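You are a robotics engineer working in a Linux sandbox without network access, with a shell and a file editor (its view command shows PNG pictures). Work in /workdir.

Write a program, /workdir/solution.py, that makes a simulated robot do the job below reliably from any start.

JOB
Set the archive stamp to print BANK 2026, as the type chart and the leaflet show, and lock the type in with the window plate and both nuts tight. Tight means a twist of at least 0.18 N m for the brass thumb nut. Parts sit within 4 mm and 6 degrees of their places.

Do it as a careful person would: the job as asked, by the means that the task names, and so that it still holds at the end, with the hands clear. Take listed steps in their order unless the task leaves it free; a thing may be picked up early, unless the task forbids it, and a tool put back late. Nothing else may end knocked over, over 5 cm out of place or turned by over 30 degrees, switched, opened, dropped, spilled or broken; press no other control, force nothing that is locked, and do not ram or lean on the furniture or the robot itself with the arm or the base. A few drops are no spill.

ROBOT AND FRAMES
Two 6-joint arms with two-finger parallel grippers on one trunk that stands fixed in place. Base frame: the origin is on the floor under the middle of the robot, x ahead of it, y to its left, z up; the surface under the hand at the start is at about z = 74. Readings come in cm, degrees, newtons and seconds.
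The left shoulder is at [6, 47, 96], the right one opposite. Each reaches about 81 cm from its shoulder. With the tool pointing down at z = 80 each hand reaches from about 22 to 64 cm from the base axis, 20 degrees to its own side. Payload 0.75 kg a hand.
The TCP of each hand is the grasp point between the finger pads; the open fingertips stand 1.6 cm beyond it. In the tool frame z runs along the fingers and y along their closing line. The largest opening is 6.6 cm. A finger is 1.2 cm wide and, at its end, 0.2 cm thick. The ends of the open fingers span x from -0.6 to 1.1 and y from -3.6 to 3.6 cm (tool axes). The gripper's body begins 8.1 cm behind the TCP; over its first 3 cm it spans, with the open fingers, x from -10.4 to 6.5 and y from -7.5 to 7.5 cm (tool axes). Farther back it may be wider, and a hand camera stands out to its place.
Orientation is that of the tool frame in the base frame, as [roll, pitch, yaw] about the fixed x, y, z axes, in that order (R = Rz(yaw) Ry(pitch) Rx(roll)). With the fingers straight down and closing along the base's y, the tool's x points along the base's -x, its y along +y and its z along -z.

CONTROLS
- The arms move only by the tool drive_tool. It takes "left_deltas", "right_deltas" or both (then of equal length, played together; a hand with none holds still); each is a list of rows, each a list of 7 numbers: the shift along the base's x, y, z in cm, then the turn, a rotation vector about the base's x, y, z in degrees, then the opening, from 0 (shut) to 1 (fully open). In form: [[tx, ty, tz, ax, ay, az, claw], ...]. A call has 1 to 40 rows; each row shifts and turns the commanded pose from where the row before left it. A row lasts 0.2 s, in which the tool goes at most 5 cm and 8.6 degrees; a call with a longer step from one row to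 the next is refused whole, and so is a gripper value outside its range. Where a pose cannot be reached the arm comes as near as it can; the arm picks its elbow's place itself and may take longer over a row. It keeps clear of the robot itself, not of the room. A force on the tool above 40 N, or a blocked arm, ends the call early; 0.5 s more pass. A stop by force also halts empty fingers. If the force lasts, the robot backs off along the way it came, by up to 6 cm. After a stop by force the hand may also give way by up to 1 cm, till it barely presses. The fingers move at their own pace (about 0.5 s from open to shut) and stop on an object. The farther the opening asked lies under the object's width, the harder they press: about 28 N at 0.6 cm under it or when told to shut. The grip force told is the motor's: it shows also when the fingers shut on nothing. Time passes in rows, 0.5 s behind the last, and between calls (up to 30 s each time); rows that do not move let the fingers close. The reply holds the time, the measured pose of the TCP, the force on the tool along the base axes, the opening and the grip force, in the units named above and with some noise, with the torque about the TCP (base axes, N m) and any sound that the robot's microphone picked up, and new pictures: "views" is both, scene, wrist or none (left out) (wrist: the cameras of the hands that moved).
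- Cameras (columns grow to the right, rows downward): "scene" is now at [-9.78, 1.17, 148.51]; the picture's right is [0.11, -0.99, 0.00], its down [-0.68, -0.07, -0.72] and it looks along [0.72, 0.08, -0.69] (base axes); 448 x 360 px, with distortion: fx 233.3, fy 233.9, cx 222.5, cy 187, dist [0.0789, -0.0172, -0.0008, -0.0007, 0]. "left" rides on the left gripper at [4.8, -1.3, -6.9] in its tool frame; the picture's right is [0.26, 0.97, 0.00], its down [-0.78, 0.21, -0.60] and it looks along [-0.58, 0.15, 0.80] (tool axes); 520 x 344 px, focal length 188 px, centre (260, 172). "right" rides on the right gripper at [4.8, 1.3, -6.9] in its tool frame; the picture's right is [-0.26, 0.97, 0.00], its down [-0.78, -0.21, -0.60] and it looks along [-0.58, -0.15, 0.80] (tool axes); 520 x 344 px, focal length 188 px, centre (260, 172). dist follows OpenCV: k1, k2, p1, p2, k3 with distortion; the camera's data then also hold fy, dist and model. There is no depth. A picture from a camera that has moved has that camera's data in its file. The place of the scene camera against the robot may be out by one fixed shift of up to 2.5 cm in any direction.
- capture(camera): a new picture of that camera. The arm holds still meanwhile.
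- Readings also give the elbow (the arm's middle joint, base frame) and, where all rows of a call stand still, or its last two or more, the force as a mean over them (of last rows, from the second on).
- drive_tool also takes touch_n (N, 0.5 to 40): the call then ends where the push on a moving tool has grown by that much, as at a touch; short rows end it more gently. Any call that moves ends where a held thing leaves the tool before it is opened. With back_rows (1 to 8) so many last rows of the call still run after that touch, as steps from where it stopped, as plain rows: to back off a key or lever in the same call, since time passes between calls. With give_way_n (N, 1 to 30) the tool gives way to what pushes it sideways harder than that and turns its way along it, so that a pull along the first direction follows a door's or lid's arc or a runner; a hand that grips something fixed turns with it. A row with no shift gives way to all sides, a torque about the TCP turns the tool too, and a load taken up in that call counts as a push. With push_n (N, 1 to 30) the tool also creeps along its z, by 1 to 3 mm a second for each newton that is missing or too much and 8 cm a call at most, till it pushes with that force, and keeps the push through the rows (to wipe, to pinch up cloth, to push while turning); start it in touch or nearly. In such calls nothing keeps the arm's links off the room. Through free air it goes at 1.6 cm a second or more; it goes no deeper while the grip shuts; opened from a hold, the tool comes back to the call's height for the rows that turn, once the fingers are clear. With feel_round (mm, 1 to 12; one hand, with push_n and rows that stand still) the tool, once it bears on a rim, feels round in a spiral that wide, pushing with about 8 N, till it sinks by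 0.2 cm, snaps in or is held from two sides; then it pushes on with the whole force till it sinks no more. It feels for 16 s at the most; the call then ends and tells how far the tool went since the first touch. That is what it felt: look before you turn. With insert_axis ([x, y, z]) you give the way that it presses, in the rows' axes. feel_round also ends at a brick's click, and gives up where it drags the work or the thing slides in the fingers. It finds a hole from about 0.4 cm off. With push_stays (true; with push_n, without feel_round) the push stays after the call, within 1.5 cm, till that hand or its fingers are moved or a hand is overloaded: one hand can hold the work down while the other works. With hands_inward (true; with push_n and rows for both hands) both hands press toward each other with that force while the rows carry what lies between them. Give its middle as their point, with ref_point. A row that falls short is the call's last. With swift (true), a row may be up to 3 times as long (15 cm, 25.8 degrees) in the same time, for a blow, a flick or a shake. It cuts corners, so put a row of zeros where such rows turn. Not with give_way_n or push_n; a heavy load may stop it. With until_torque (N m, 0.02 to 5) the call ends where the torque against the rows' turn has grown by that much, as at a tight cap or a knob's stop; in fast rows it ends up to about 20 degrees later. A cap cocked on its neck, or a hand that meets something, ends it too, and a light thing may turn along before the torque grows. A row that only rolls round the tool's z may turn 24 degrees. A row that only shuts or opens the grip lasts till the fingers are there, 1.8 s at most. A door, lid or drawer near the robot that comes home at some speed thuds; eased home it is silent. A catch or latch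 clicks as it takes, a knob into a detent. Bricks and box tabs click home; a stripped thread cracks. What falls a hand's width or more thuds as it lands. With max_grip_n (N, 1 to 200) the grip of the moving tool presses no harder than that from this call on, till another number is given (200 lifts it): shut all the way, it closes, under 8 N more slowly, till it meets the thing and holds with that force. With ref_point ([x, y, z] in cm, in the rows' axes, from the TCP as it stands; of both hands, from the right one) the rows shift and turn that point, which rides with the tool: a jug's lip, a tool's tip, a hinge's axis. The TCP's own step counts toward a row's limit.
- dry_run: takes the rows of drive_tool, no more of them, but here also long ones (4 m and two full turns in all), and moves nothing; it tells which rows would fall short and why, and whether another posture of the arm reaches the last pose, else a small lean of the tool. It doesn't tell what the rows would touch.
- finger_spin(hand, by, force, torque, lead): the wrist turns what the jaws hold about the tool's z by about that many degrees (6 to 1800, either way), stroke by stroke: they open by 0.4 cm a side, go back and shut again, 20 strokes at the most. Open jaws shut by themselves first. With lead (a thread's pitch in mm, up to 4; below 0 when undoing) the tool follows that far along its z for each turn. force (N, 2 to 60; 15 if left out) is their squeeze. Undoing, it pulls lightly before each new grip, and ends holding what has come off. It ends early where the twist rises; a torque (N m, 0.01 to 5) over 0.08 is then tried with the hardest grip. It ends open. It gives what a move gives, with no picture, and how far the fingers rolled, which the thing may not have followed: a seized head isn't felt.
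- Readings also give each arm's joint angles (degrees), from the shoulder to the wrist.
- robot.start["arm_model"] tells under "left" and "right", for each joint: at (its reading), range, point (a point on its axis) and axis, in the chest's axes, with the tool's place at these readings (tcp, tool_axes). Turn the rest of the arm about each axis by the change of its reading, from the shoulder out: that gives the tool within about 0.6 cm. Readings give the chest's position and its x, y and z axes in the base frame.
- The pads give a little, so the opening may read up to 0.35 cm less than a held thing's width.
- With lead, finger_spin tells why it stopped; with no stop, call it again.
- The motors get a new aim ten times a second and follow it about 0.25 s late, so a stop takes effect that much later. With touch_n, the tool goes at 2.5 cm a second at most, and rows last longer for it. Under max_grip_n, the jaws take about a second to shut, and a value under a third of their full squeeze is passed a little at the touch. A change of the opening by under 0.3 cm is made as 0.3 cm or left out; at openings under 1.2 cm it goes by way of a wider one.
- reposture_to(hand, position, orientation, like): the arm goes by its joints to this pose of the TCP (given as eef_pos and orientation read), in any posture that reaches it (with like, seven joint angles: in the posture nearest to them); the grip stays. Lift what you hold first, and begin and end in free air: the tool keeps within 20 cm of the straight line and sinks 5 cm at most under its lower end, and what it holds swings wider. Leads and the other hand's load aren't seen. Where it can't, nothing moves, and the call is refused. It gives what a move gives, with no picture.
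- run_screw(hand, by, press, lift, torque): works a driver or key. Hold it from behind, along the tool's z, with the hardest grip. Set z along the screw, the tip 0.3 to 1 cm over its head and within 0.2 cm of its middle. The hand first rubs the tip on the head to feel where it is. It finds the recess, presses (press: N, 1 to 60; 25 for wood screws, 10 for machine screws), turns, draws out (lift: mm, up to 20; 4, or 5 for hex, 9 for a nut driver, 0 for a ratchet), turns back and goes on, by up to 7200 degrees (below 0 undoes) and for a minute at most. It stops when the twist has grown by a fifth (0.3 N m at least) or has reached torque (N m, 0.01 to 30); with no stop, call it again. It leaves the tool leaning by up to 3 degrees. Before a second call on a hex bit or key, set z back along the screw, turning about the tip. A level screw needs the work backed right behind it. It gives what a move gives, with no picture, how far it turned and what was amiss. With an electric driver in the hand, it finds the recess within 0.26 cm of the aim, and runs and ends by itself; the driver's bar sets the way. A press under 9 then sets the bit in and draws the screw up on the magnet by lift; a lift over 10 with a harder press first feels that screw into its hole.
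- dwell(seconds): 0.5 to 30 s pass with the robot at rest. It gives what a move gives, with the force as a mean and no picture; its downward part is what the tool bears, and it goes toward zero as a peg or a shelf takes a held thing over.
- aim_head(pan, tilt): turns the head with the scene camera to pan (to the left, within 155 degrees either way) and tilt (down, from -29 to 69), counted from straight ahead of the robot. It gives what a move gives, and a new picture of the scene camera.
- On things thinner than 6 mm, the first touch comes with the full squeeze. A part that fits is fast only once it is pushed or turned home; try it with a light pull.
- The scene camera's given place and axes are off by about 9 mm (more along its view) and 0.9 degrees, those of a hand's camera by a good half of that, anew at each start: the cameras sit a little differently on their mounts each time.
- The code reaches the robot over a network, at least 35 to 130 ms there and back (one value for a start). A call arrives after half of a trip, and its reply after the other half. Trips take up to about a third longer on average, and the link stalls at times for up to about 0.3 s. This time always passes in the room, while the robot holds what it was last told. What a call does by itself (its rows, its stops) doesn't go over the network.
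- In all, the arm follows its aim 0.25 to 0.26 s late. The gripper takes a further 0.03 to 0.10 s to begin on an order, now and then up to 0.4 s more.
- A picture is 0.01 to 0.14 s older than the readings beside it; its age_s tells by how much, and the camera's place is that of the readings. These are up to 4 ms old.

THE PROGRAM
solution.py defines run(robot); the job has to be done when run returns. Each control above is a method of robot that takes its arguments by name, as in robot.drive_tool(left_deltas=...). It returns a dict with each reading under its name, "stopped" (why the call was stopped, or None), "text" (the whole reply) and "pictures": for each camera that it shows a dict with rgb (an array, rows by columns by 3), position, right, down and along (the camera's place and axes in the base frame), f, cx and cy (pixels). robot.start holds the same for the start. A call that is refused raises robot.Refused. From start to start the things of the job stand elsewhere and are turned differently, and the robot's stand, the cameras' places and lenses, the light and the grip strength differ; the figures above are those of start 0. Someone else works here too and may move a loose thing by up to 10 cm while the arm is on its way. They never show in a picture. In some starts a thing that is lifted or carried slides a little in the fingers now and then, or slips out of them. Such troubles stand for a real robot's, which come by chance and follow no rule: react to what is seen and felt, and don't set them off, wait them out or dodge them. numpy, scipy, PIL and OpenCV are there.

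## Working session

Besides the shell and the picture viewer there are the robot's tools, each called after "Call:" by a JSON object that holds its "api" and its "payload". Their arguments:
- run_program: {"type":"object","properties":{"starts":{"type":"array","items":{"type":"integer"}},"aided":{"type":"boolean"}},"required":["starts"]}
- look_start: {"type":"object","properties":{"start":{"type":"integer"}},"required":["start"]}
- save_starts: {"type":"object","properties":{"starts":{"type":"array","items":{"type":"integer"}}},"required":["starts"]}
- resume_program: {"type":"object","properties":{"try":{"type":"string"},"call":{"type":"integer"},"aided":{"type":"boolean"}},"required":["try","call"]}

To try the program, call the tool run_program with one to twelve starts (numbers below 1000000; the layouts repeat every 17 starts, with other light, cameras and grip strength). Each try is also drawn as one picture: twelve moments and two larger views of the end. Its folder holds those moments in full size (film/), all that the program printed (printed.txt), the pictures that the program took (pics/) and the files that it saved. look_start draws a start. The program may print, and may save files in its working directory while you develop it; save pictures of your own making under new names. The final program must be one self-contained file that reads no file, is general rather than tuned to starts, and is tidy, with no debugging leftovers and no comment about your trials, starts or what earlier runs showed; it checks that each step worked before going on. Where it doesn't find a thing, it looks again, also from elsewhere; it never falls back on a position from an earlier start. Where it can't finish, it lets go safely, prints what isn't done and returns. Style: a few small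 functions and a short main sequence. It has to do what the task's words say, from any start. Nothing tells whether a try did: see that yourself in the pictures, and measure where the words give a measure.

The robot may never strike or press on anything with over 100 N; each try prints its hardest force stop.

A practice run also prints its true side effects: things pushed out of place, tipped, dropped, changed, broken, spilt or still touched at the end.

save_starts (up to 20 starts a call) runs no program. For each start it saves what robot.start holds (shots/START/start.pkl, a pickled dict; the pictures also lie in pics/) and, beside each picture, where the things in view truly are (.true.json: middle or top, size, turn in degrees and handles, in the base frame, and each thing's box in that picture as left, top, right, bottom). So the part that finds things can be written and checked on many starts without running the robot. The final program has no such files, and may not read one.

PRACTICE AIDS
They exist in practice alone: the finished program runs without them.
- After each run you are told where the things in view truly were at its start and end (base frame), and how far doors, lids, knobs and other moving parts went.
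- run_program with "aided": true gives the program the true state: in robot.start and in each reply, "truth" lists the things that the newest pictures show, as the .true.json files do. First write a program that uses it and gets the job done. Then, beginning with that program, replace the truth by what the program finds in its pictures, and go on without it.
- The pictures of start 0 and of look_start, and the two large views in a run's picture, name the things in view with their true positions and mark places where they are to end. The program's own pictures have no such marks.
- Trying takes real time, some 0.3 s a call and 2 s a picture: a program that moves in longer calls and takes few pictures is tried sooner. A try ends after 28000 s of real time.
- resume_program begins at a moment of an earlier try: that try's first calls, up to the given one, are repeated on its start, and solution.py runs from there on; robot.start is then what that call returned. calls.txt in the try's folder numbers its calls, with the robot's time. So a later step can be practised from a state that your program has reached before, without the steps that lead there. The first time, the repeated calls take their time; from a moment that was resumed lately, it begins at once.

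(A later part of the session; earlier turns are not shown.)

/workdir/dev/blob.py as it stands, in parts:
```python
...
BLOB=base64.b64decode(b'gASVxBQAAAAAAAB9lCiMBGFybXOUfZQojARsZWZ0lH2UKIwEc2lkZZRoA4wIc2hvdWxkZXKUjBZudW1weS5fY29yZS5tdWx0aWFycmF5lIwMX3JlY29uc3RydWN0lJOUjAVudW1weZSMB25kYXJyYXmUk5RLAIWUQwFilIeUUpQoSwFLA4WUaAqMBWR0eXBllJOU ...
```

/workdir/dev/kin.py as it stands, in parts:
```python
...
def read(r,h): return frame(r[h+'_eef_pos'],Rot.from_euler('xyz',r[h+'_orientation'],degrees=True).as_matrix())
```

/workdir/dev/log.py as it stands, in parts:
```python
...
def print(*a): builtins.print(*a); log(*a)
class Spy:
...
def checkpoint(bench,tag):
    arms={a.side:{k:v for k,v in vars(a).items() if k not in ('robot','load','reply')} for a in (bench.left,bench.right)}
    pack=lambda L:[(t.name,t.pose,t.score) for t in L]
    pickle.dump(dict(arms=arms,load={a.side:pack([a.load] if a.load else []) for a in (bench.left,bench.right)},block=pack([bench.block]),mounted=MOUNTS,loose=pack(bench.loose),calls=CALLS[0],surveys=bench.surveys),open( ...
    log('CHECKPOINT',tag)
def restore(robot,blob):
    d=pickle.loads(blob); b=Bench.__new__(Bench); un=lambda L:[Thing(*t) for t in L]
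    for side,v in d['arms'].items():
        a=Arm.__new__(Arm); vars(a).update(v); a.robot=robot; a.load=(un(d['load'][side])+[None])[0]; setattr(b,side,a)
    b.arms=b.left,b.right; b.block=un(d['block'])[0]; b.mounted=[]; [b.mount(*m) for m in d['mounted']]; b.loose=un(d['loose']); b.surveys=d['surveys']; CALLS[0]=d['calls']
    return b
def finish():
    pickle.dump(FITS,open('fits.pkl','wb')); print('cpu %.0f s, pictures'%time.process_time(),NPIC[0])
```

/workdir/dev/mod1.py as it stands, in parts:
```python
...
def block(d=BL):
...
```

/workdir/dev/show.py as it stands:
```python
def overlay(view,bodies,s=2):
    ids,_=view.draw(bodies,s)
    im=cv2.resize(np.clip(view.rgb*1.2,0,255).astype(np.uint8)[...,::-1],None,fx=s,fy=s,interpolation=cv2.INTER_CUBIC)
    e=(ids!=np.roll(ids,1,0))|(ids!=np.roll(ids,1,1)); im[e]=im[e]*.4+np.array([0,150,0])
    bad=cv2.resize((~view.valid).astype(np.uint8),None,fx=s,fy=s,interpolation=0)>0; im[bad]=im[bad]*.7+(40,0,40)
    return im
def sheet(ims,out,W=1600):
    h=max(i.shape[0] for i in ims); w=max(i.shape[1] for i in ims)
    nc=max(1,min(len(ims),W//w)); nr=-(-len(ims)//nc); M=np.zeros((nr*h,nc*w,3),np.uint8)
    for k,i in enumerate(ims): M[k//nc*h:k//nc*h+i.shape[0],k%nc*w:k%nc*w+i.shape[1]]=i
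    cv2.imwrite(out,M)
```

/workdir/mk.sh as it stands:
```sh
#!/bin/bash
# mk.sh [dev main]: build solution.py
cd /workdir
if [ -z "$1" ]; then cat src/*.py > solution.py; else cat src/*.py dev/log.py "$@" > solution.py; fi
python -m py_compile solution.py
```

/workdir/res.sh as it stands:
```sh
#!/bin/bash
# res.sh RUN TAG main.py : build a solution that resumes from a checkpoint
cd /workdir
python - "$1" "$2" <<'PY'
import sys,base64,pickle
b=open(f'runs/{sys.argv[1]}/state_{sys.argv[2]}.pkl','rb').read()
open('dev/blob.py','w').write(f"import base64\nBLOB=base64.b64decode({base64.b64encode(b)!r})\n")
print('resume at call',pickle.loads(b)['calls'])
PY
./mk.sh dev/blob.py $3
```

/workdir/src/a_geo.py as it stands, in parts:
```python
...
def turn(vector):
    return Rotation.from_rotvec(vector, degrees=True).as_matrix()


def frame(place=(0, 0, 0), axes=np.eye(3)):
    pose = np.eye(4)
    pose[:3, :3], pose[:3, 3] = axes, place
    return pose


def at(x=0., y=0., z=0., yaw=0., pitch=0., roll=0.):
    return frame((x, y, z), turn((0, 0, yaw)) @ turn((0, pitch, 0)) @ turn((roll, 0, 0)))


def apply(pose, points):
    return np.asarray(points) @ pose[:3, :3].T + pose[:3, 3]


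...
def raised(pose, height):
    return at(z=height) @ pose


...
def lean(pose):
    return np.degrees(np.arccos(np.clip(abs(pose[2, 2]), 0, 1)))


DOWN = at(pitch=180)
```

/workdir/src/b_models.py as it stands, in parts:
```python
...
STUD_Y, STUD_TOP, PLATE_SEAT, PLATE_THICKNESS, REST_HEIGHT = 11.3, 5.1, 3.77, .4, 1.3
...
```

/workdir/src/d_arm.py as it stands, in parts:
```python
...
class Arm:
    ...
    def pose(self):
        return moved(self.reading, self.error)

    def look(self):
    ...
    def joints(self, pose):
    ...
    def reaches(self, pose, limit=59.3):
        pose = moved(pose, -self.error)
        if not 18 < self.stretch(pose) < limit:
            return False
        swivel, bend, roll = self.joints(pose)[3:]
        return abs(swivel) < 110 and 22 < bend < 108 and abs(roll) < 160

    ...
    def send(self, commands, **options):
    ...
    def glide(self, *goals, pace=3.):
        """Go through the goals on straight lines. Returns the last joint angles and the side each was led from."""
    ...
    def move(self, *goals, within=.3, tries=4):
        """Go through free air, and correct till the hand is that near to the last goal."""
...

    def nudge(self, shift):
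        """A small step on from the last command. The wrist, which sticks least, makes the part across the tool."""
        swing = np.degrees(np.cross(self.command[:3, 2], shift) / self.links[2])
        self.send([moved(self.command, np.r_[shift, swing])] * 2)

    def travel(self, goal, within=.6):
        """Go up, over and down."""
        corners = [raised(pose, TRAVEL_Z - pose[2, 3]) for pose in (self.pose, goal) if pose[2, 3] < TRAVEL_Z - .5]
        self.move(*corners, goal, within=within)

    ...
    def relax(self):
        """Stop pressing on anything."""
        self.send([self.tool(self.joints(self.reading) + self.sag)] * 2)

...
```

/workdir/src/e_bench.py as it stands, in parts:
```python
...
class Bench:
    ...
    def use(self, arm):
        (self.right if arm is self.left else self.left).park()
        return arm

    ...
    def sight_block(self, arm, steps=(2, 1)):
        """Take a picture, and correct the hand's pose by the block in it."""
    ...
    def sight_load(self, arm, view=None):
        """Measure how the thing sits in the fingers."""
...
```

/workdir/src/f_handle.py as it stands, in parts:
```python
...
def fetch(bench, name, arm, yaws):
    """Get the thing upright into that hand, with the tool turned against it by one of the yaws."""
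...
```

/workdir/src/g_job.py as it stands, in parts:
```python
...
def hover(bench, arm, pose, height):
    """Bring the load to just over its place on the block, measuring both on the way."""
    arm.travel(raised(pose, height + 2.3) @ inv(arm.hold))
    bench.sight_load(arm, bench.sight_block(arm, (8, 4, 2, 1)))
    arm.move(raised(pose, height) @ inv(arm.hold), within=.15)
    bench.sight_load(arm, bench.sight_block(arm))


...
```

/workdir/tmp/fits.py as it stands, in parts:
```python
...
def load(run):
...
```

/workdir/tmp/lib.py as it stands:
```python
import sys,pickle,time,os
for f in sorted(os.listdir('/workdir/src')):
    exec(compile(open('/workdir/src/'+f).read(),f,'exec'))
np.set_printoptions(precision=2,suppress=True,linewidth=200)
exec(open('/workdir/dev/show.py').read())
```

Call:
{"api": "resume_program", "payload": {"try": "023_start10", "call": 417, "aided": true}}

```text
start 10: the program ran to its end; ended at 687 s after 21 calls; force stops 0; side effects: stamp nut is still touched; picture: runs/025_start10/film.png
truly, at the start (base frame, cm): letter b type middle [48.8, 36.4, 75.3], turned -120.0 degrees; letter a type middle [30.3, -8.2, 75.3], turned -102.0 degrees; letter n type middle [35.3, 44.3, 75.3], turned -64.0 degrees; letter k type middle [38.1, -17.7, 75.3], turned -94.0 degrees; type spacer middle [32.7, 18.3, 75.0], turned -79.0 degrees; figure two type middle [43.0, -20.1, 75.3], turned -107.0 degrees; figure nought type middle [38.2, 27.2, 75.3], turned -92.0 degrees; figure two type middle [59.3, 41.1, 75.3], turned -73.0 degrees; figure six type middle [42.3, -11.3, 75.3], turned -74.0 degrees; window plate middle [56.0, 25.1, 75.5], turned -94.0 degrees; brass thumb nut middle [53.0, 0.0, 74.5], turned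 109.0 degrees; brass thumb nut middle [58.2, -22.4, 74.5], turned 98.0 degrees; figure five type middle [43.0, 36.5, 75.3], turned -86.0 degrees; stamp block middle [45.0, 10.0, 76.6], turned -90.0 degrees; letter x type middle [49.0, -16.5, 75.3], turned -97.0 degrees; plate rest middle [56.0, 25.1, 74.6], turned -94.0 degrees
truly, at the end (base frame, cm): letter b type middle [44.9, 3.3, 78.3], turned -90.0 degrees; letter a type middle [45.0, 5.2, 78.3], turned -90.0 degrees; letter n type middle [45.0, 7.1, 78.3], turned -90.0 degrees; letter k type middle [45.0, 8.9, 78.3], turned -90.0 degrees; figure two type middle [45.0, 14.8, 78.3], turned -90.0 degrees; figure nought type middle [45.0, 13.2, 78.3], turned -90.0 degrees; figure two type middle [45.0, 11.6, 78.3], turned -90.0 degrees; figure six type middle [45.1, 16.4, 78.3], turned -91.0 degrees; window plate middle [45.1, 9.8, 78.4], turned -90.0 degrees; brass thumb nut middle [53.0, 0.0, 74.5], turned 109.0 degrees; brass thumb nut middle [44.9, -1.2, 81.4], turned -170.0 degrees; stamp block middle [45.0, 9.9, 76.6], turned -90.0 degrees; letter x type middle [49.0, -16.5, 75.3], turned -97.0 degrees; figure five type middle [43.0, 36.5, 75.3], turned -86.0 degrees; plate rest middle [56.0, 25.1, 74.6], turned -94.0 degrees; type chart middle [78.5, -8.9, 83.5], turned -83.0 degrees
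0.30 86.10] st 59.79 [3.20 4.90 1.00]
step [0.08 0.13 3.24] cmd [50.25 -19.15 18.90 -2.43 85.54 -39.56] lead [0.01 -1.36 -0.10 -0.09 -0.28 0.17] q [50.20 60.90 30.30 85.80] st 59.76 [6.30 6.60 2.10]
step [0.07 0.11 3.04] cmd [50.25 -19.16 19.19 -2.43 85.25 -39.55] lead [0.02 -1.26 -0.38 -0.09 -0.09 0.17] q [50.20 60.90 30.80 85.40] st 59.74 [10.80 12.00 2.10]
step [0.11 0.16 3.02] cmd [50.25 -19.15 19.47 -2.43 84.96 -39.53] lead [0.00 -1.31 -0.04 -0.08 -0.24 0.16] q [50.20 60.90 30.90 85.20] st 59.71 [9.40 10.00 3.30]
step [0.09 0.14 2.89] cmd [50.25 -19.15 19.75 -2.43 84.69 -39.52] lead [0.00 -1.17 -0.28 -0.08 -0.14 0.16] q [50.20 60.80 31.20 84.90] st 59.69 [10.00 12.90 2.40]
step [0.09 0.15 2.85] cmd [50.25 -19.14 20.01 -2.43 84.41 -39.51] lead [-0.00 -1.21 0.01 -0.08 -0.39 0.16] q [50.30 60.90 31.20 84.90] st 59.66 [-2.20 -3.30 1.00]
step [0.04 0.14 2.66] cmd [50.25 -19.12 20.27 -2.43 84.14 -39.50] lead [-0.04 -1.03 -0.43 -0.08 -0.14 0.12] q [50.30 60.80 31.60 84.50] st 59.64 [10.40 11.90 2.80]
step [0.06 0.14 2.55] cmd [50.25 -19.10 20.52 -2.43 83.87 -39.49] lead [-0.02 -1.10 -0.20 -0.08 -0.29 0.14] q [50.30 60.80 31.80 84.30] st 59.62 [0.00 0.20 1.50]
step [0.07 0.16 2.53] cmd [50.25 -19.08 20.76 -2.43 83.60 -39.48] lead [0.00 -1.01 -0.13 -0.15 -0.37 0.27] q [50.30 60.80 31.80 84.20] st 59.59 [2.80 4.20 1.70]
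step [0.06 0.18 2.29] cmd [50.25 -19.06 21.00 -2.43 83.34 -39.46] lead [-0.04 -0.99 -0.36 -0.07 -0.10 0.21] q [50.30 60.80 32.40 83.50] st 59.57 [8.60 10.10 3.20]
step [0.07 0.21 2.24] cmd [50.25 -19.03 21.23 -2.44 83.08 -39.45] lead [-0.03 -0.99 -0.17 -0.14 -0.21 0.23] q [50.30 60.80 32.60 83.30] st 59.55 [8.50 9.60 3.90]
step [0.02 0.14 1.91] cmd [50.25 -19.00 21.46 -2.44 82.82 -39.44] lead [-0.02 -0.88 -0.73 -0.15 0.09 0.23] q [50.30 60.70 33.20 82.90] st 59.53 [10.00 12.10 2.60]
step [-0.00 0.12 1.75] cmd [50.25 -18.96 21.68 -2.44 82.57 -39.43] lead [-0.05 -0.93 -0.64 -0.08 -0.02 0.20] q [50.30 60.70 33.60 82.60] st 59.50 [10.20 11.80 2.20]
dwell [-0.02 0.10 1.71] cmd [50.25 -18.96 21.68 -2.44 82.57 -39.43] lead [-0.05 -0.81 -0.96 -0.08 0.17 0.19] q [50.30 60.70 33.70 82.50] st 59.50 [8.10 9.80 2.30]
dwell [-0.03 0.09 1.68] cmd [50.25 -18.96 21.68 -2.44 82.57 -39.43] lead [-0.02 -0.89 -0.85 -0.16 0.09 0.23] q [50.30 60.70 33.70 82.50] st 59.50 [3.30 4.40 0.80]
dwell [-0.04 0.08 1.66] cmd [50.25 -18.96 21.68 -2.44 82.57 -39.43] lead [-0.04 -0.96 -0.75 -0.09 -0.02 0.21] q [50.30 60.70 33.80 82.50] st 59.50 [2.80 3.50 1.20]
cpu 1 s, pictures 0
```

```bash
cd /workdir; head -8 runs/025_start10/printed.txt | cut -c1-230; grep "plate \[\|SET plate" runs/022_start10/printed.txt runs/022_start1/printed.txt runs/022_start9/printed.txt | cut -c1-200; ls runs/022_start10 runs/022_start10/film; cat tmp/fits.py tmp/z.py tmp/pl.py
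```

```text
[0.01 -1.30 -1.51 -0.05 0.52 -0.01] [0.13 1.07 0.50 0.11 0.27 0.24]
up [-0.02 -0.03 4.23] cmd [50.25 -18.93 13.81 -2.41 89.98 -39.94] lead [0.03 -1.49 -2.58 -0.07 1.27 -0.18] q [50.20 61.40 27.60 88.80] st 60.14 [-7.60 -9.70 -5.50]
dn [-0.06 -0.05 3.08] cmd [50.25 -19.07 17.31 -2.42 87.04 -39.62] lead [0.03 -1.25 -2.03 -0.14 0.98 0.04] q [50.20 61.00 30.60 86.10] st 59.89 [-3.30 -3.80 -3.50]
step [-0.06 -0.03 3.20] cmd [50.25 -19.10 17.65 -2.42 86.73 -39.61] lead [0.02 -1.34 -1.33 -0.14 0.37 0.05] q [50.20 61.00 30.20 86.40] st 59.87 [-12.30 -14.80 -3.10]
step [-0.06 -0.02 3.22] cmd [50.25 -19.12 17.98 -2.42 86.43 -39.60] lead [-0.01 -1.28 -1.13 -0.06 0.18 0.03] q [50.20 61.00 30.20 86.40] st 59.84 [-1.70 -2.30 -1.80]
step [-0.05 -0.01 3.23] cmd [50.25 -19.14 18.30 -2.42 86.12 -39.58] lead [-0.01 -1.37 -0.64 -0.06 -0.22 0.05] q [50.20 60.90 30.20 86.30] st 59.81 [0.40 1.20 0.60]
step [0.01 0.05 3.26] cmd [50.25 -19.15 18.60 -2.42 85.83 -39.57] lead [-0.02 -1.22 -0.60 -0.03 -0.13 0.04] q [50.20 60.90 30.30 86.10] st 59.79 [3.20 4.90 1.00]
step [0.08 0.13 3.24] cmd [50.25 -19.15 18.90 -2.43 85.54 -39.56] lead [0.01 -1.36 -0.10 -0.09 -0.28 0.17] q [50.20 60.90 30.30 85.80] st 59.76 [6.30 6.60 2.10]
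runs/022_start10/printed.txt:  plate [0.30 -0.55 1.38 9.00 -1.50] [0.52 -0.20 1.81 -2.25 8.80 0.51]
runs/022_start10/printed.txt:  plate [-0.30 0.00 1.28] [-0.13 0.00 1.43 -0.32 -0.27 0.51]
runs/022_start10/printed.txt:  plate [-0.05 0.10 0.40] [0.11 -0.06 1.31 -0.30 -0.47 0.22]
runs/022_start10/printed.txt:  plate [-0.05 0.35 0.40] [-0.04 0.39 0.44 -0.04 0.05 0.31]
runs/022_start10/printed.txt:  plate [0.00 0.35 -0.70] [0.11 0.29 0.36 -0.30 -0.37 0.21]
runs/022_start10/printed.txt:  plate [-0.35 0.35 -0.70] [0.10 0.30 0.35 -0.57 -0.89 0.23]
runs/022_start10/printed.txt:  plate [0.35 0.35 -0.70] [0.17 0.25 0.32 -0.33 0.02 -0.00]
runs/022_start10/printed.txt:SET plate 0.72 [0.09 0.04 0.40 -0.26 -0.07 0.09]
runs/022_start1/printed.txt:  plate [0.30 -0.55 1.38 9.00 -1.50] [0.61 -0.19 1.67 -0.89 9.03 0.10]
runs/022_start1/printed.txt:  plate [-0.30 0.01 1.28] [-0.05 0.09 1.32 0.09 -0.11 0.50]
runs/022_start1/printed.txt:  plate [-0.05 0.11 0.40] [0.16 -0.04 1.30 -0.42 -0.59 0.20]
runs/022_start1/printed.txt:  plate [-0.05 0.36 0.40] [0.05 0.35 0.31 -0.11 -0.20 0.10]
runs/022_start1/printed.txt:  plate [0.00 0.36 -0.70] [0.11 0.32 -0.07 -0.21 -0.29 0.20]
runs/022_start1/printed.txt:SET plate 0.67 [0.11 0.10 -0.15 -0.03 -0.03 0.32]
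runs/022_start9/printed.txt:  plate [0.30 -0.55 1.38 9.00 -1.50] [0.53 -0.43 1.63 -1.24 8.65 0.30]
runs/022_start9/printed.txt:  plate [-0.30 -0.23 1.28] [-0.08 -0.11 1.51 -0.08 -0.20 0.19]
runs/022_start9/printed.txt:  plate [-0.05 -0.13 0.40] [0.15 -0.29 1.20 -0.29 -0.69 0.18]
runs/022_start9/printed.txt:  plate [-0.05 0.12 0.40] [0.03 0.11 0.55 -0.18 -0.09 0.29]
runs/022_start9/printed.txt:  plate [0.00 0.12 -0.70] [0.10 0.04 -0.14 -0.19 -0.29 0.29]
runs/022_start9/printed.txt:SET plate 0.72 [0.09 0.03 1.29 -0.30 -0.13 0.06]
runs/022_start10:
calls.txt
dev.txt
film
film.png
fits.pkl
pics
printed.txt
solution.py
state_0.pkl
state_1.pkl
state_2.pkl
state_3.pkl
state_4.pkl
state_5.pkl
state_6.pkl
state_7.pkl
state_8.pkl
state_9.pkl
state_p.pkl
survey44.pkl
survey95.pkl

runs/022_start10/film:
00_0s.png
01_24s.png
02_45s.png
03_89s.png
04_112s.png
05_162s.png
06_208s.png
07_261s.png
08_334s.png
09_459s.png
10_573s.png
11_682s.png
exec(open('/workdir/tmp/lib.py').read())
BM={}
def load(run):
    F=pickle.load(open(f'runs/{run}/fits.pkl','rb'))
    for f in F:
        f['view']=View(np.float32(f['rgb']),np.unpackbits(f['valid'])[:344*520].reshape(344,520)>0,f['pose'],f['lens'])
        key=tuple((n,p.tobytes()) for n,p in f.get('mounts',[]))
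        if key not in BM: BM[key]=Model(block_faces()+sum([placed(MODELS[n].faces,p) for n,p in f.get('mounts',[])],[]))
        get=lambda n: BM[key] if n=='block' else MODELS[n]
        f['model']=get(f['name']); f['oth']=[(get(n),p) for n,p in f['others']]
    return F
if __name__=='__main__' and len(sys.argv)>2:
    F=load(sys.argv[1]); ims=[]
    for n in sys.argv[2:]:
        f=[f for f in F if f['n']==int(n)][-1]
        ims.append(overlay(f['view'],[(f['model'],f['out'])]+f['oth'],2)[:480,120:920])
    sheet(ims,'tmp/a.png')
exec(open('tmp/fits.py').read().split('if __name__')[0])
ims=[]
for a in sys.argv[1:]:
    run,ns=a.split(':'); F=load(run)
    for n in ns.split(','):
        f=[f for f in F if f['n']==int(n)][-1]; v=f['view']
        u0,v0=np.int32(v.pixel(apply(f['out'],f['model'].points.mean(0)))-50).clip(0,(420,244))
        c=View(v.rgb[v0:v0+100,u0:u0+100],v.valid[v0:v0+100,u0:u0+100],v.pose,v.lens-(0,u0,v0))
        ims+=[cv2.resize(np.uint8(np.clip(c.rgb*1.4,0,255))[...,::-1],None,fx=4,fy=4,interpolation=cv2.INTER_CUBIC),overlay(c,[(f['model'],f['out'])]+f['oth'],4)]
sheet(ims,'tmp/a.png')
exec(open('tmp/fits.py').read().split('if __name__')[0])
F=load(sys.argv[1]); ns=sorted({f['n'] for f in F}); print(ns)
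ims=[]
for n in [ns[int(k)] if abs(int(k))<40 else int(k) for k in sys.argv[2:]]:
    f=[f for f in F if f['n']==n][-1]
    v=f['view']
    raw=cv2.resize(np.uint8(np.clip(v.rgb*1.2,0,255))[...,::-1],None,fx=2,fy=2,interpolation=cv2.INTER_CUBIC)
    ims.append(np.hstack([raw[:600,360:740],overlay(f['view'],[(f['model'],f['out'])]+f['oth'],2)[:600,360:740]]))
sheet(ims,'tmp/a.png')
```

View /workdir/runs/025_start10/film.png

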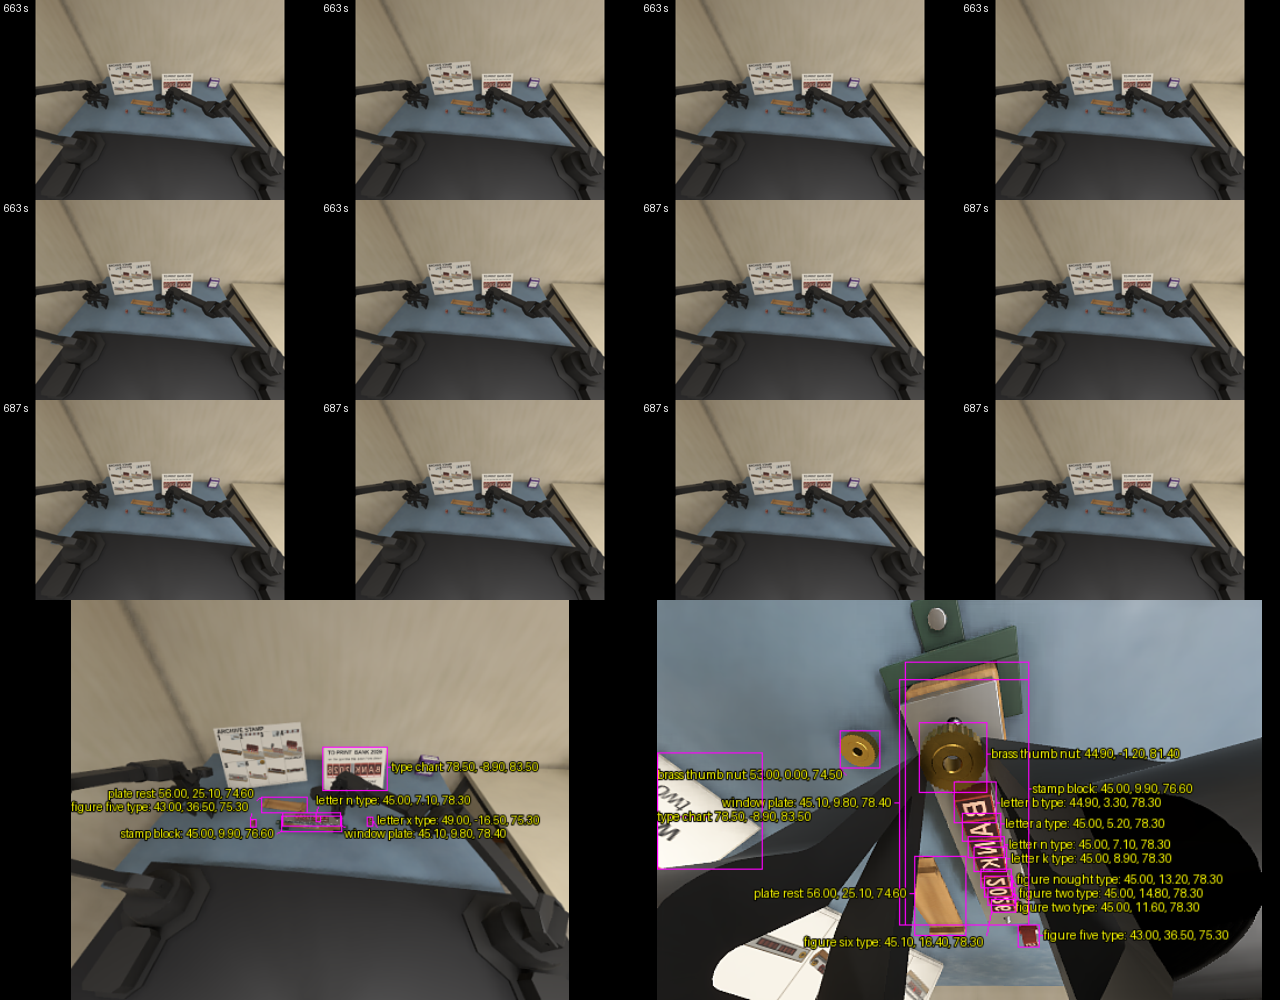

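```bash
cd /workdir; ls runs/022_start10/pics | tail -12; grep -n "SET\|above" runs/022_start10/printed.txt; cat tmp/lib.py | head -40
```

```text
451_right.json
451_right.png
453_right.json
453_right.png
461_right.json
461_right.png
464_right.json
464_right.png
472_right.json
472_right.png
475_right.json
475_right.png
7:  above -0.17
8:SET B 0.94 [-0.03 -0.04 -0.34 1.08 1.67 -0.05]
9:  above -0.26
10:SET A 0.92 [-0.05 -0.17 -0.16 -0.62 0.67 -0.27]
11:  above 0.17
12:SET N 0.92 [-0.06 0.16 0.09 0.11 1.02 0.45]
13:  above -0.10
14:SET K 0.92 [-0.05 -0.14 -0.12 -1.20 1.66 -0.09]
15:  above 0.87
17:  above 0.17
18:SET spacer 0.79 [-0.08 0.08 0.35 -1.39 0.59 0.25]
19:  above 0.09
20:SET 2 0.93 [-0.10 0.08 0.01 0.08 1.03 0.39]
21:  above 0.08
22:SET 0 0.92 [-0.03 0.06 -0.01 -0.19 1.48 -0.14]
23:  above -0.01
24:SET 2 0.93 [-0.04 -0.07 -0.06 -0.16 2.09 0.32]
25:  above 0.27
26:SET 6 0.94 [-0.04 0.04 0.11 0.25 0.83 0.54]
34:SET plate 0.72 [0.09 0.04 0.40 -0.26 -0.07 0.09]
import sys,pickle,time,os
for f in sorted(os.listdir('/workdir/src')):
    exec(compile(open('/workdir/src/'+f).read(),f,'exec'))
np.set_printoptions(precision=2,suppress=True,linewidth=200)
exec(open('/workdir/dev/show.py').read())
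```

```bash
cd /workdir; cat > dev/r7.py <<'EOF'
def run(robot):
    robot=Spy(robot)
    try:
        bench=restore(robot,BLOB); arm=bench.left
        for yaw,dx,dy in ((0,2,0),(90,0,0)):
            arm.travel(bench.block.pose@at(dx,dy,10,yaw)@DOWN); arm.look()
            for t in TRUTH['now']:
                if abs(t['centre'][0]-45)<1 and t['centre'][2]>76: print(t['name'],t['centre'],t['yaw'],t['tilt'],t['foot_top_z'])
    except Exception: print(traceback.format_exc())
    finish()
EOF
./res.sh 022_start10 p dev/r7.py
```

```text
resume at call 402
```

Call:
{"api": "resume_program", "payload": {"try": "022_start10", "call": 402, "aided": true}}

```text
start 10: the program ran to its end; ended at 646 s after 4 calls; force stops 0; side effects: none; picture: runs/026_start10/film.png
truly, at the start (base frame, cm): letter b type middle [48.8, 36.4, 75.3], turned -120.0 degrees; letter a type middle [30.3, -8.2, 75.3], turned -102.0 degrees; letter n type middle [35.3, 44.3, 75.3], turned -64.0 degrees; letter k type middle [38.1, -17.7, 75.3], turned -94.0 degrees; type spacer middle [32.7, 18.3, 75.0], turned -79.0 degrees; figure two type middle [43.0, -20.1, 75.3], turned -107.0 degrees; figure nought type middle [38.2, 27.2, 75.3], turned -92.0 degrees; figure two type middle [59.3, 41.1, 75.3], turned -73.0 degrees; figure six type middle [42.3, -11.3, 75.3], turned -74.0 degrees; window plate middle [56.0, 25.1, 75.5], turned -94.0 degrees; brass thumb nut middle [53.0, 0.0, 74.5], turned 109.0 degrees; brass thumb nut middle [58.2, -22.4, 74.5], turned 98.0 degrees; figure five type middle [43.0, 36.5, 75.3], turned -86.0 degrees; stamp block middle [45.0, 10.0, 76.6], turned -90.0 degrees; letter x type middle [49.0, -16.5, 75.3], turned -97.0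 degrees; plate rest middle [56.0, 25.1, 74.6], turned -94.0 degrees
truly, at the end (base frame, cm): letter b type middle [44.9, 3.3, 78.3], turned -90.0 degrees; letter a type middle [45.0, 5.2, 78.3], turned -90.0 degrees; letter n type middle [45.0, 7.1, 78.3], turned -90.0 degrees; letter k type middle [45.0, 8.9, 78.3], turned -90.0 degrees; type spacer middle [45.0, 10.3, 78.0], turned -90.0 degrees; figure two type middle [45.0, 14.8, 78.3], turned -90.0 degrees; figure nought type middle [45.0, 13.2, 78.3], turned -90.0 degrees; figure two type middle [45.0, 11.6, 78.3], turned -90.0 degrees; figure six type middle [45.1, 16.4, 78.3], turned -91.0 degrees; window plate middle [45.1, 9.8, 78.4], turned -90.0 degrees; stamp block middle [45.0, 9.9, 76.6], turned -90.0 degrees; plate rest middle [56.0, 25.1, 74.6], turned -94.0 degrees; letter x type middle [49.0, -16.5, 75.3], turned -97.0 degrees; figure five type middle [43.0, 36.5, 75.3], turned -86.0 degrees; type chart middle [78.5, -8.9, 83.5], turned -83.0 degrees; leaflet middle [79.4, 38.9, 87.3], turned -73.0 degrees
letter b type [44.9, 3.3, 78.3] -90.0 0 [77.0, 79.6]
letter a type [45.0, 5.2, 78.3] -90.0 0 [77.0, 79.6]
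letter n type [45.0, 7.1, 78.3] -90.0 0 [77.0, 79.6]
letter k type [45.0, 8.9, 78.3] -90.0 0 [77.0, 79.6]
type spacer [45.0, 10.3, 78.0] -90.0 0 [77.0, 79.0]
figure two type [45.0, 14.8, 78.3] -90.0 0 [77.0, 79.6]
figure nought type [45.0, 13.2, 78.3] -90.0 0 [77.0, 79.6]
figure two type [45.0, 11.6, 78.3] -90.0 0 [77.0, 79.6]
figure six type [45.1, 16.4, 78.3] -91.0 0 [77.0, 79.6]
window plate [45.1, 9.8, 78.4] -90.0 0 [78.2, 78.6]
stamp block [45.0, 9.9, 76.6] -90.0 0 [74.0, 79.1]
letter b type [44.9, 3.3, 78.3] -90.0 0 [77.0, 79.6]
letter a type [45.0, 5.2, 78.3] -90.0 0 [77.0, 79.6]
letter n type [45.0, 7.1, 78.3] -90.0 0 [77.0, 79.6]
letter k type [45.0, 8.9, 78.3] -90.0 0 [77.0, 79.6]
type spacer [45.0, 10.3, 78.0] -90.0 0 [77.0, 79.0]
figure two type [45.0, 14.8, 78.3] -90.0 0 [77.0, 79.6]
figure nought type [45.0, 13.2, 78.3] -90.0 0 [77.0, 79.6]
figure two type [45.0, 11.6, 78.3] -90.0 0 [77.0, 79.6]
figure six type [45.1, 16.4, 78.3] -91.0 0 [77.0, 79.6]
window plate [45.1, 9.8, 78.4] -90.0 0 [78.2, 78.6]
stamp block [45.0, 9.9, 76.6] -90.0 0 [74.0, 79.1]
cpu 0 s, pictures 2
```

```bash
cd /workdir; grep "error" runs/022_start10/dev.txt | awk 'NR%6==0' | cut -c1-100; grep "error r" runs/022_start1/dev.txt | tail -22 | cut -c1-100; python - <<'EOF'
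import json,glob
for s in range(17):
    for f in glob.glob(f'shots/{s}/pics/*scene*.true.json'):
        d=json.load(open(f)); d=d if isinstance(d,list) else d.get('things',d)
        print(s,[(t['centre'],t['yaw']) for t in d if 'block' in t['name']])
EOF
```

```text
[107]    error l [0.13 -0.56 -0.85 0.13 -1.32 -0.28]
[144]    error l [-0.03 -0.14 -0.58 -1.32 -2.10 -0.31]
[170]    error l [-0.26 -0.19 -0.24 0.28 -2.30 -0.65]
[206]    error l [-0.27 -0.13 -0.53 -1.17 -2.03 -0.33]
[230]    error l [-0.38 -0.09 -0.21 -0.16 -1.66 -0.89]
[262]    error l [-0.52 -0.25 -0.17 1.11 -2.40 -0.19]
[285]    error l [-0.59 -0.16 -0.21 0.09 -1.74 -0.58]
[320]    error l [-0.65 -0.07 -0.28 -0.55 -1.96 -0.68]
[353]    error l [-0.65 -0.00 -0.41 -0.92 -2.32 -0.30]
[380]    error l [-0.57 0.23 -0.33 -0.41 -1.69 0.37]
[418]    error r [0.33 0.70 -0.22 1.45 1.11 4.78]
[256]    error r [-0.55 0.50 -0.73 -3.40 -3.14 -0.03]
[319]    error r [-0.45 0.56 -0.32 -3.72 -2.54 -0.00]
[321]    error r [-0.42 0.58 -0.36 -3.98 -2.25 0.01]
[332]    error r [-0.45 0.58 -0.25 -3.95 -2.42 0.01]
[334]    error r [-0.48 0.58 -0.34 -3.94 -2.75 -0.01]
[340]    error r [-0.43 0.45 -0.46 -3.05 -2.65 -2.35]
[344]    error r [-0.49 0.42 -0.47 -2.89 -2.70 -2.14]
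[354]    error r [-0.53 0.47 -0.49 -2.89 -2.70 -2.14]
[357]    error r [-0.52 0.46 -0.49 -2.89 -2.70 -2.14]
[363]    error r [-0.51 0.40 -0.50 -2.89 -2.70 -2.14]
[369]    error r [-0.51 0.36 -0.49 -2.89 -2.70 -2.14]
[375]    error r [-0.50 0.45 -0.48 -2.89 -2.70 -2.14]
[380]    error r [-0.50 0.45 -0.49 -2.89 -2.70 -2.14]
[386]    error r [-0.52 0.47 -0.48 -2.89 -2.70 -2.14]
[389]    error r [-0.54 0.43 -0.46 -2.89 -2.70 -2.14]
[395]    error r [-0.52 0.42 -0.47 -2.89 -2.70 -2.14]
[397]    error r [-0.53 0.43 -0.42 -2.89 -2.70 -2.14]
[403]    error r [-0.50 0.45 -0.44 -2.89 -2.70 -2.14]
[406]    error r [-0.53 0.47 -0.45 -2.89 -2.70 -2.14]
[413]    error r [-0.71 0.38 -0.45 -2.89 -2.70 -2.14]
[418]    error r [-0.70 0.35 -0.45 -2.89 -2.70 -2.14]
[420]    error r [-0.69 0.38 -0.45 -2.89 -2.70 -2.14]
0 [([45.0, 10.0, 76.6], -90.0)]
1 [([45.0, 10.0, 76.6], -90.0)]
2 [([45.0, 10.0, 76.6], -90.0)]
3 [([45.0, 10.0, 76.6], -90.0)]
4 [([45.0, 10.0, 76.6], -90.0)]
5 [([45.0, 10.0, 76.6], -90.0)]
6 [([45.0, 10.0, 76.6], -90.0)]
7 [([45.0, 10.0, 76.6], -90.0)]
8 [([45.0, 10.0, 76.6], -90.0)]
9 [([45.0, 10.0, 76.6], -90.0)]
10 [([45.0, 10.0, 76.6], -90.0)]
11 [([45.0, 10.0, 76.6], -90.0)]
12 [([45.0, 10.0, 76.6], -90.0)]
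13 [([45.0, 10.0, 76.6], -90.0)]
14 [([45.0, 10.0, 76.6], -90.0)]
15 [([45.0, 10.0, 76.6], -90.0)]
16 [([45.0, 10.0, 76.6], -90.0)]
```

```bash
cd /workdir; python - <<'EOF'
import re
p='src/d_arm.py'; s=open(p).read()
old=s[s.index('    def nudge(self, shift):'):s.index('    def travel(')]
new='''    def press(self, depth):
        """Bear straight down on what the tool touches, as hard as if it were aimed that much deeper."""
        q, reach = self.joints(self.command), norm((self.command[:3, 3] - self.shoulder)[:2])
        levers = np.array([0, reach, reach - self.links[0] * np.cos(np.radians(q[1])), 0, 0, 0])
        self.send([self.tool(q + np.degrees(share * depth * levers / (levers @ levers))) for share in (.3, .6, 1, 1)])

    def sway(self, shifts):
        """Lead the TCP through level shifts from its aim by the wrist alone, which sticks least; a press stays on."""
        wrist = apply(self.command, (0, 0, -self.links[2]))
        swings = [np.degrees(np.cross(self.command[:3, 2], (x, y, 0)) / self.links[2]) for x, y in shifts]
        self.send([frame(wrist, turn(swing) @ self.command[:3, :3]) @ at(z=self.links[2]) for swing in swings])

'''
s=s.replace(old,new); open(p,'w').write(s)
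EOF
cat > dev/r8.py <<'EOF'
def truth(arm,y):
    if 'now' not in TRUTH: return
    arm.look()
    t=min((t for t in TRUTH['now'] if 'nut' in t['name']),key=lambda t:abs(t['centre'][1]-y)+abs(t['centre'][0]-45)); b=[t for t in TRUTH['now'] if 'block' in t['name']]
    print('   true',t['centre'],t['yaw'],t['tilt'],t['foot_top_z'],[(t['centre'],t['yaw'],t['tilt']) for t in b])
def slant(arm,stud):
    bearing = np.degrees(np.arctan2(*(stud[:3, 3] - arm.shoulder)[1::-1]))
    tilt=next((tilt for tilt in np.arange(0, 14, .5) if arm.reaches(at(*stud[:3, 3], bearing, -tilt) @ at(z=2.5) @ DOWN, 59.3)),14)
    return bearing,tilt
def over(bench,arm,stud):
    bench.use(arm)
    b,t=slant(arm,stud); arm.travel(at(*stud[:3,3]+(0,0,5),b,-t-3)@DOWN); bench.sight_block(arm,(8,4,2,1))
    b,t=slant(arm,stud); print('lean',t)
    global grip_pose
    g=grip_pose; grip_pose=lambda n,y,tt=-t: g(n,y,tt); err=arm.error
    fetch(bench, 'nut', arm, sorted(range(-180, 180, 15), key=abs)); grip_pose=g; arm.error=err
    tool=at(*stud[:3, 3], b, -t)@DOWN
    pose = frame(stud[:3, 3], (tool @ arm.hold)[:3, :3])
    hover(bench, arm, pose, .8)
def run(robot):
    robot=Spy(robot)
    try:
        bench=restore(robot,BLOB); side=SIDE; arm=bench.right if side<0 else bench.left
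        stud=bench.block.pose@at(0,side*STUD_Y,STUD_TOP)
        if not arm.load: over(bench,arm,stud); checkpoint(bench,'over')
        def place(): return (arm.pose @ arm.hold)[:3,3] - stud[:3,3]
        def show(t): print(t,place(),'lean %.1f'%lean(arm.pose@arm.hold),arm.width)
        show('hover'); truth(arm,stud[1,3]); axes=arm.pose[:3,:3]
        for off in OFFS:
            goal=lambda z: frame(stud[:3,3]+(*off,z)-axes@arm.hold[:3,3],axes)
            arm.move(goal(.6),within=.2); bench.sight_load(arm,bench.sight_block(arm)); show('above')
            arm.glide(goal(.05),pace=.3); show('touch')
            arm.sway([off-place()[:2]]*2); show('centred')
            arm.press(.7); show('pressed'); truth(arm,stud[1,3])
            last=np.zeros(2); first=place()[:2]
            for k in range(1,9):
                a=np.linspace(k-1,k,6)[1:]; pts=np.c_[np.cos(a*np.pi),np.sin(a*np.pi)]*np.minimum(.1+.08*a,.65)[:,None]
                arm.sway(pts-last); last=pts[-1]; show(' spiral %.2f'%last[0])
            truth(arm,stud[1,3])
            arm.sway([-last]*2); arm.relax(); arm.glide(raised(arm.pose,1.3))
    except Exception: print(traceback.format_exc())
    finish()
SIDE=-1; OFFS=np.array([(0,0),(.3,0),(0,-.3),(-.25,.25)])
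EOF
./res.sh 022_start1 p dev/r8.py
```

```text
resume at call 315
```

Call:
{"api": "resume_program", "payload": {"try": "022_start1", "call": 315, "aided": true}}

```text
start 1: the program ran to its end; ended at 629 s after 106 calls; force stops 0; side effects: stamp nut is still touched; picture: runs/027_start1/film.png
truly, at the start (base frame, cm): letter b type middle [47.7, 35.8, 75.3], turned -91.0 degrees; letter a type middle [33.2, -3.8, 75.3], turned -100.0 degrees; letter n type middle [48.7, 46.7, 75.3], turned -67.0 degrees; letter k type middle [56.9, -23.4, 75.3], turned -55.0 degrees; type spacer middle [44.8, 31.9, 75.0], turned -102.0 degrees; figure two type middle [55.4, -3.1, 75.3], turned -77.0 degrees; figure nought type middle [37.2, 25.3, 75.3], turned -75.0 degrees; figure two type middle [42.4, 47.1, 75.3], turned -81.0 degrees; figure six type middle [41.2, -12.6, 75.3], turned -79.0 degrees; window plate middle [56.0, 35.7, 75.5], turned -89.0 degrees; brass thumb nut middle [60.6, 1.9, 74.5], turned 121.0 degrees; brass thumb nut middle [57.7, -12.1, 74.5], turned 94.0 degrees; figure five type middle [43.0, 36.5, 75.3], turned -86.0 degrees; plate rest middle [56.0, 35.7, 74.6], turned -89.0 degrees; stamp block middle [45.0, 10.0, 76.6], turned -90.0 degrees; letter x type middle [49.0, -16.5, 75.3], turned -97.0 degrees
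truly, at the end (base frame, cm): letter b type middle [45.0, 3.5, 78.3], turned -90.0 degrees; letter a type middle [45.0, 5.4, 78.3], turned -90.0 degrees; letter n type middle [45.0, 7.3, 78.3], turned -90.0 degrees; letter k type middle [45.0, 9.1, 78.3], turned -90.0 degrees; type spacer middle [45.0, 10.5, 78.0], turned -90.0 degrees; figure two type middle [45.0, 15.0, 78.3], turned -90.0 degrees; figure nought type middle [45.0, 13.4, 78.3], turned -90.0 degrees; figure two type middle [45.0, 11.8, 78.3], turned -90.0 degrees; figure six type middle [45.0, 16.6, 78.3], turned -90.0 degrees; window plate middle [45.0, 10.1, 78.0], turned -90.0 degrees; brass thumb nut middle [45.4, -0.9, 81.7], turned 128.0 degrees; stamp block middle [45.0, 10.0, 76.6], turned -90.0 degrees; letter x type middle [49.0, -16.5, 75.3], turned -97.0 degrees; figure five type middle [43.0, 36.5, 75.3], turned -86.0 degrees; plate rest middle [56.0, 35.7, 74.6], turned -89.0 degrees; type chart middle [80.6, -9.1, 83.5], turned -64.0 degrees
07 0.22] lean 1.0 2.5
 spiral 0.26 [0.04 -0.10 0.32] lean 0.9 2.5
 spiral -0.34 [-0.57 -0.11 -0.01] lean 1.2 2.5
 spiral 0.42 [-0.10 -0.32 0.07] lean 1.4 2.5
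 spiral -0.50 [-0.71 0.02 0.03] lean 1.3 2.5
 spiral 0.58 [0.20 -0.28 0.03] lean 1.6 2.5
 spiral -0.65 [-0.94 0.06 0.24] lean 1.9 2.5
 spiral 0.65 [0.38 -0.14 0.26] lean 1.8 2.5
   true [45.3, -1.6, 80.1] 118.0 3 [79.4, 80.7] [([44.9, 9.9, 76.6], -90.0, 0)]
above [0.34 -0.11 0.65] lean 0.6 2.5
touch [0.27 0.03 -0.08] lean 0.4 2.5
centred [0.27 0.03 -0.08] lean 0.4 2.5
pressed [0.32 0.07 -0.14] lean 0.5 2.46
   true [45.2, -1.4, 79.7] 119.0 0 [79.1, 80.2] [([44.9, 9.9, 76.6], -90.0, 0)]
 spiral -0.18 [0.30 0.06 -0.14] lean 0.3 2.46
 spiral 0.26 [0.29 0.06 -0.15] lean 0.8 2.46
 spiral -0.34 [0.15 0.02 -0.13] lean 0.2 2.46
 spiral 0.42 [0.13 0.11 -0.24] lean 1.0 2.46
 spiral -0.50 [0.07 0.20 -0.52] lean 0.4 2.43
 spiral 0.58 [0.12 0.18 -0.58] lean 1.2 2.43
 spiral -0.65 [0.04 0.17 -0.53] lean 0.7 2.43
 spiral 0.65 [0.12 0.12 -0.62] lean 1.3 2.43
   true [45.0, -1.4, 79.3] 128.0 0 [78.8, 79.9] [([45.0, 9.9, 76.6], -90.0, 0)]
above [0.01 -0.22 0.76] lean 0.8 2.43
touch [0.22 -0.05 0.29] lean 1.1 2.43
centred [0.07 -0.20 0.33] lean 0.4 2.43
pressed [-0.03 -0.45 -0.20] lean 0.9 2.43
   true [44.9, -2.0, 79.7] 127.0 1 [79.1, 80.3] [([44.9, 9.9, 76.6], -90.0, 0)]
 spiral -0.18 [0.04 -0.36 -0.18] lean 0.4 2.43
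 spiral 0.26 [0.13 -0.48 -0.21] lean 0.9 2.43
 spiral -0.34 [-0.04 -0.55 -0.17] lean 0.8 2.43
 spiral 0.42 [0.23 -0.56 -0.22] lean 1.4 2.43
 spiral -0.50 [-0.21 -0.58 -0.16] lean 1.2 2.43
 spiral 0.58 [0.55 -0.72 -0.39] lean 2.0 2.43
 spiral -0.65 [-0.30 -0.70 -0.36] lean 1.6 2.43
 spiral 0.65 [0.35 -0.68 -0.49] lean 1.9 2.43
   true [45.3, -2.2, 79.5] 128.0 2 [78.9, 80.1] [([44.9, 10.1, 76.6], -90.0, 0)]
above [-0.10 0.12 0.85] lean 2.9 2.43
touch [-0.14 0.31 0.06] lean 2.2 2.43
centred [-0.23 0.24 0.09] lean 1.8 2.43
pressed [-0.36 0.18 -0.29] lean 1.6 2.43
   true [44.6, -1.3, 79.7] 128.0 2 [79.1, 80.3] [([44.9, 10.1, 76.6], -90.0, 0)]
 spiral -0.18 [-0.36 0.18 -0.28] lean 1.5 2.43
 spiral 0.26 [-0.37 0.11 -0.32] lean 1.7 2.43
 spiral -0.34 [-0.68 -0.02 -0.28] lean 0.6 2.43
 spiral 0.42 [-0.17 0.13 -0.34] lean 2.1 2.43
 spiral -0.50 [-0.09 0.14 -0.61] lean 1.9 2.43
 spiral 0.58 [-0.13 -0.04 -0.66] lean 2.3 2.4
 spiral -0.65 [-0.13 0.09 -0.63] lean 1.8 2.43
 spiral 0.65 [-0.03 -0.09 -0.71] lean 2.3 2.4
   true [45.1, -1.3, 79.3] 128.0 0 [78.8, 79.9] [([45.0, 10.0, 76.6], -90.0, 0)]
cpu 5 s, pictures 21
```

```bash
cd /workdir; head -18 runs/027_start1/printed.txt; grep -n "fit\|error" runs/027_start1/dev.txt | cut -c1-110 | tail -32
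```

```text
lean 1.5
hover [0.05 -0.13 0.82] lean 0.5 2.5
   true [44.9, -1.6, 80.5] 118.0 2 [79.9, 81.1] [([44.9, 9.9, 76.6], -90.0, 0)]
above [0.14 -0.02 0.60] lean 0.7 2.5
touch [0.18 0.11 0.65] lean 0.6 2.5
centred [-0.13 -0.06 0.05] lean 0.7 2.5
pressed [-0.25 -0.06 -0.05] lean 0.6 2.5
   true [44.7, -1.5, 79.7] 118.0 2 [79.1, 80.3] [([44.9, 9.9, 76.6], -90.0, 0)]
 spiral -0.18 [-0.40 -0.07 0.22] lean 1.0 2.5
 spiral 0.26 [0.04 -0.10 0.32] lean 0.9 2.5
 spiral -0.34 [-0.57 -0.11 -0.01] lean 1.2 2.5
 spiral 0.42 [-0.10 -0.32 0.07] lean 1.4 2.5
 spiral -0.50 [-0.71 0.02 0.03] lean 1.3 2.5
 spiral 0.58 [0.20 -0.28 0.03] lean 1.6 2.5
 spiral -0.65 [-0.94 0.06 0.24] lean 1.9 2.5
 spiral 0.65 [0.38 -0.14 0.26] lean 1.8 2.5
   true [45.3, -1.6, 80.1] 118.0 3 [79.4, 80.7] [([44.9, 9.9, 76.6], -90.0, 0)]
above [0.34 -0.11 0.65] lean 0.6 2.5
4:[319]    fit block 0.79 [-0.47 -0.09 -0.26 0.33 -0.00 2.48]
5:[319]    error r [-0.56 0.65 -0.41 -3.80 -3.05 -2.49]
9:[321]    fit nut 0.87 [-0.02 -0.01 -0.10 0.31 -0.52 -1.90]
10:[321]    error r [-0.47 0.69 -0.28 -4.08 -2.52 -2.47]
12:[323]    fit nut 0.84 [-0.01 0.06 0.08 0.17 -0.33 1.01]
13:[323]    error r [-0.44 0.70 -0.36 -4.23 -2.18 -2.45]
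19:[329]    fit nut 0.76 [0.13 -0.02 -0.13 -0.05 -1.33 0.01]
26:[336]    fit nut 0.91 [-0.00 0.00 -0.17 -0.06 0.12 -0.94]
27:[336]    error r [-0.46 0.69 -0.19 -4.17 -2.30 -2.46]
29:[338]    fit nut 0.87 [0.13 0.09 0.15 -0.27 0.25 0.01]
30:[338]    error r [-0.49 0.67 -0.33 -3.91 -2.57 -2.48]
35:[343]    fit block 0.81 [-0.16 0.07 0.06 0.28 -0.07 0.53]
36:[343]    error r [-0.49 0.62 -0.41 -4.09 -2.96 -3.01]
37:[343]    fit nut 0.68 [0.25 -0.01 0.02 -0.04 0.12 0.01]
40:[346]    fit block 0.77 [0.16 0.05 0.10 0.24 -0.05 -0.44]
41:[346]    error r [-0.56 0.61 -0.46 -4.31 -2.92 -2.56]
42:[346]    fit nut 0.62 [0.00 0.00 0.01 -0.03 -0.26 -0.04]
47:[349]    fit block 0.78 [-0.01 0.00 0.07 0.19 -0.06 0.02]
48:[349]    error r [-0.54 0.63 -0.50 -4.50 -2.86 -2.58]
49:[349]    fit nut 0.62 [-0.01 -0.01 0.01 -0.04 -0.09 -0.01]
68:[368]    fit block 0.77 [0.00 0.00 0.03 0.13 -0.09 0.03]
69:[368]    error r [-0.54 0.65 -0.50 -4.64 -2.77 -2.60]
70:[368]    fit nut 0.65 [-0.00 -0.00 0.01 -0.01 -0.28 -0.03]
89:[387]    fit block 0.74 [0.02 0.02 0.08 0.10 0.40 0.06]
90:[387]    error r [-0.62 0.64 -0.57 -4.75 -3.16 -2.67]
91:[387]    fit nut 0.64 [0.04 -0.00 0.12 0.01 0.03 -0.02]
109:[405]    fit block 0.72 [-0.05 0.06 0.05 -0.38 0.30 -0.02]
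110:[405]    error r [-0.61 0.53 -0.69 -4.37 -3.47 -2.67]
111:[405]    fit nut 0.67 [0.01 0.00 0.05 0.01 -2.03 -0.03]
```

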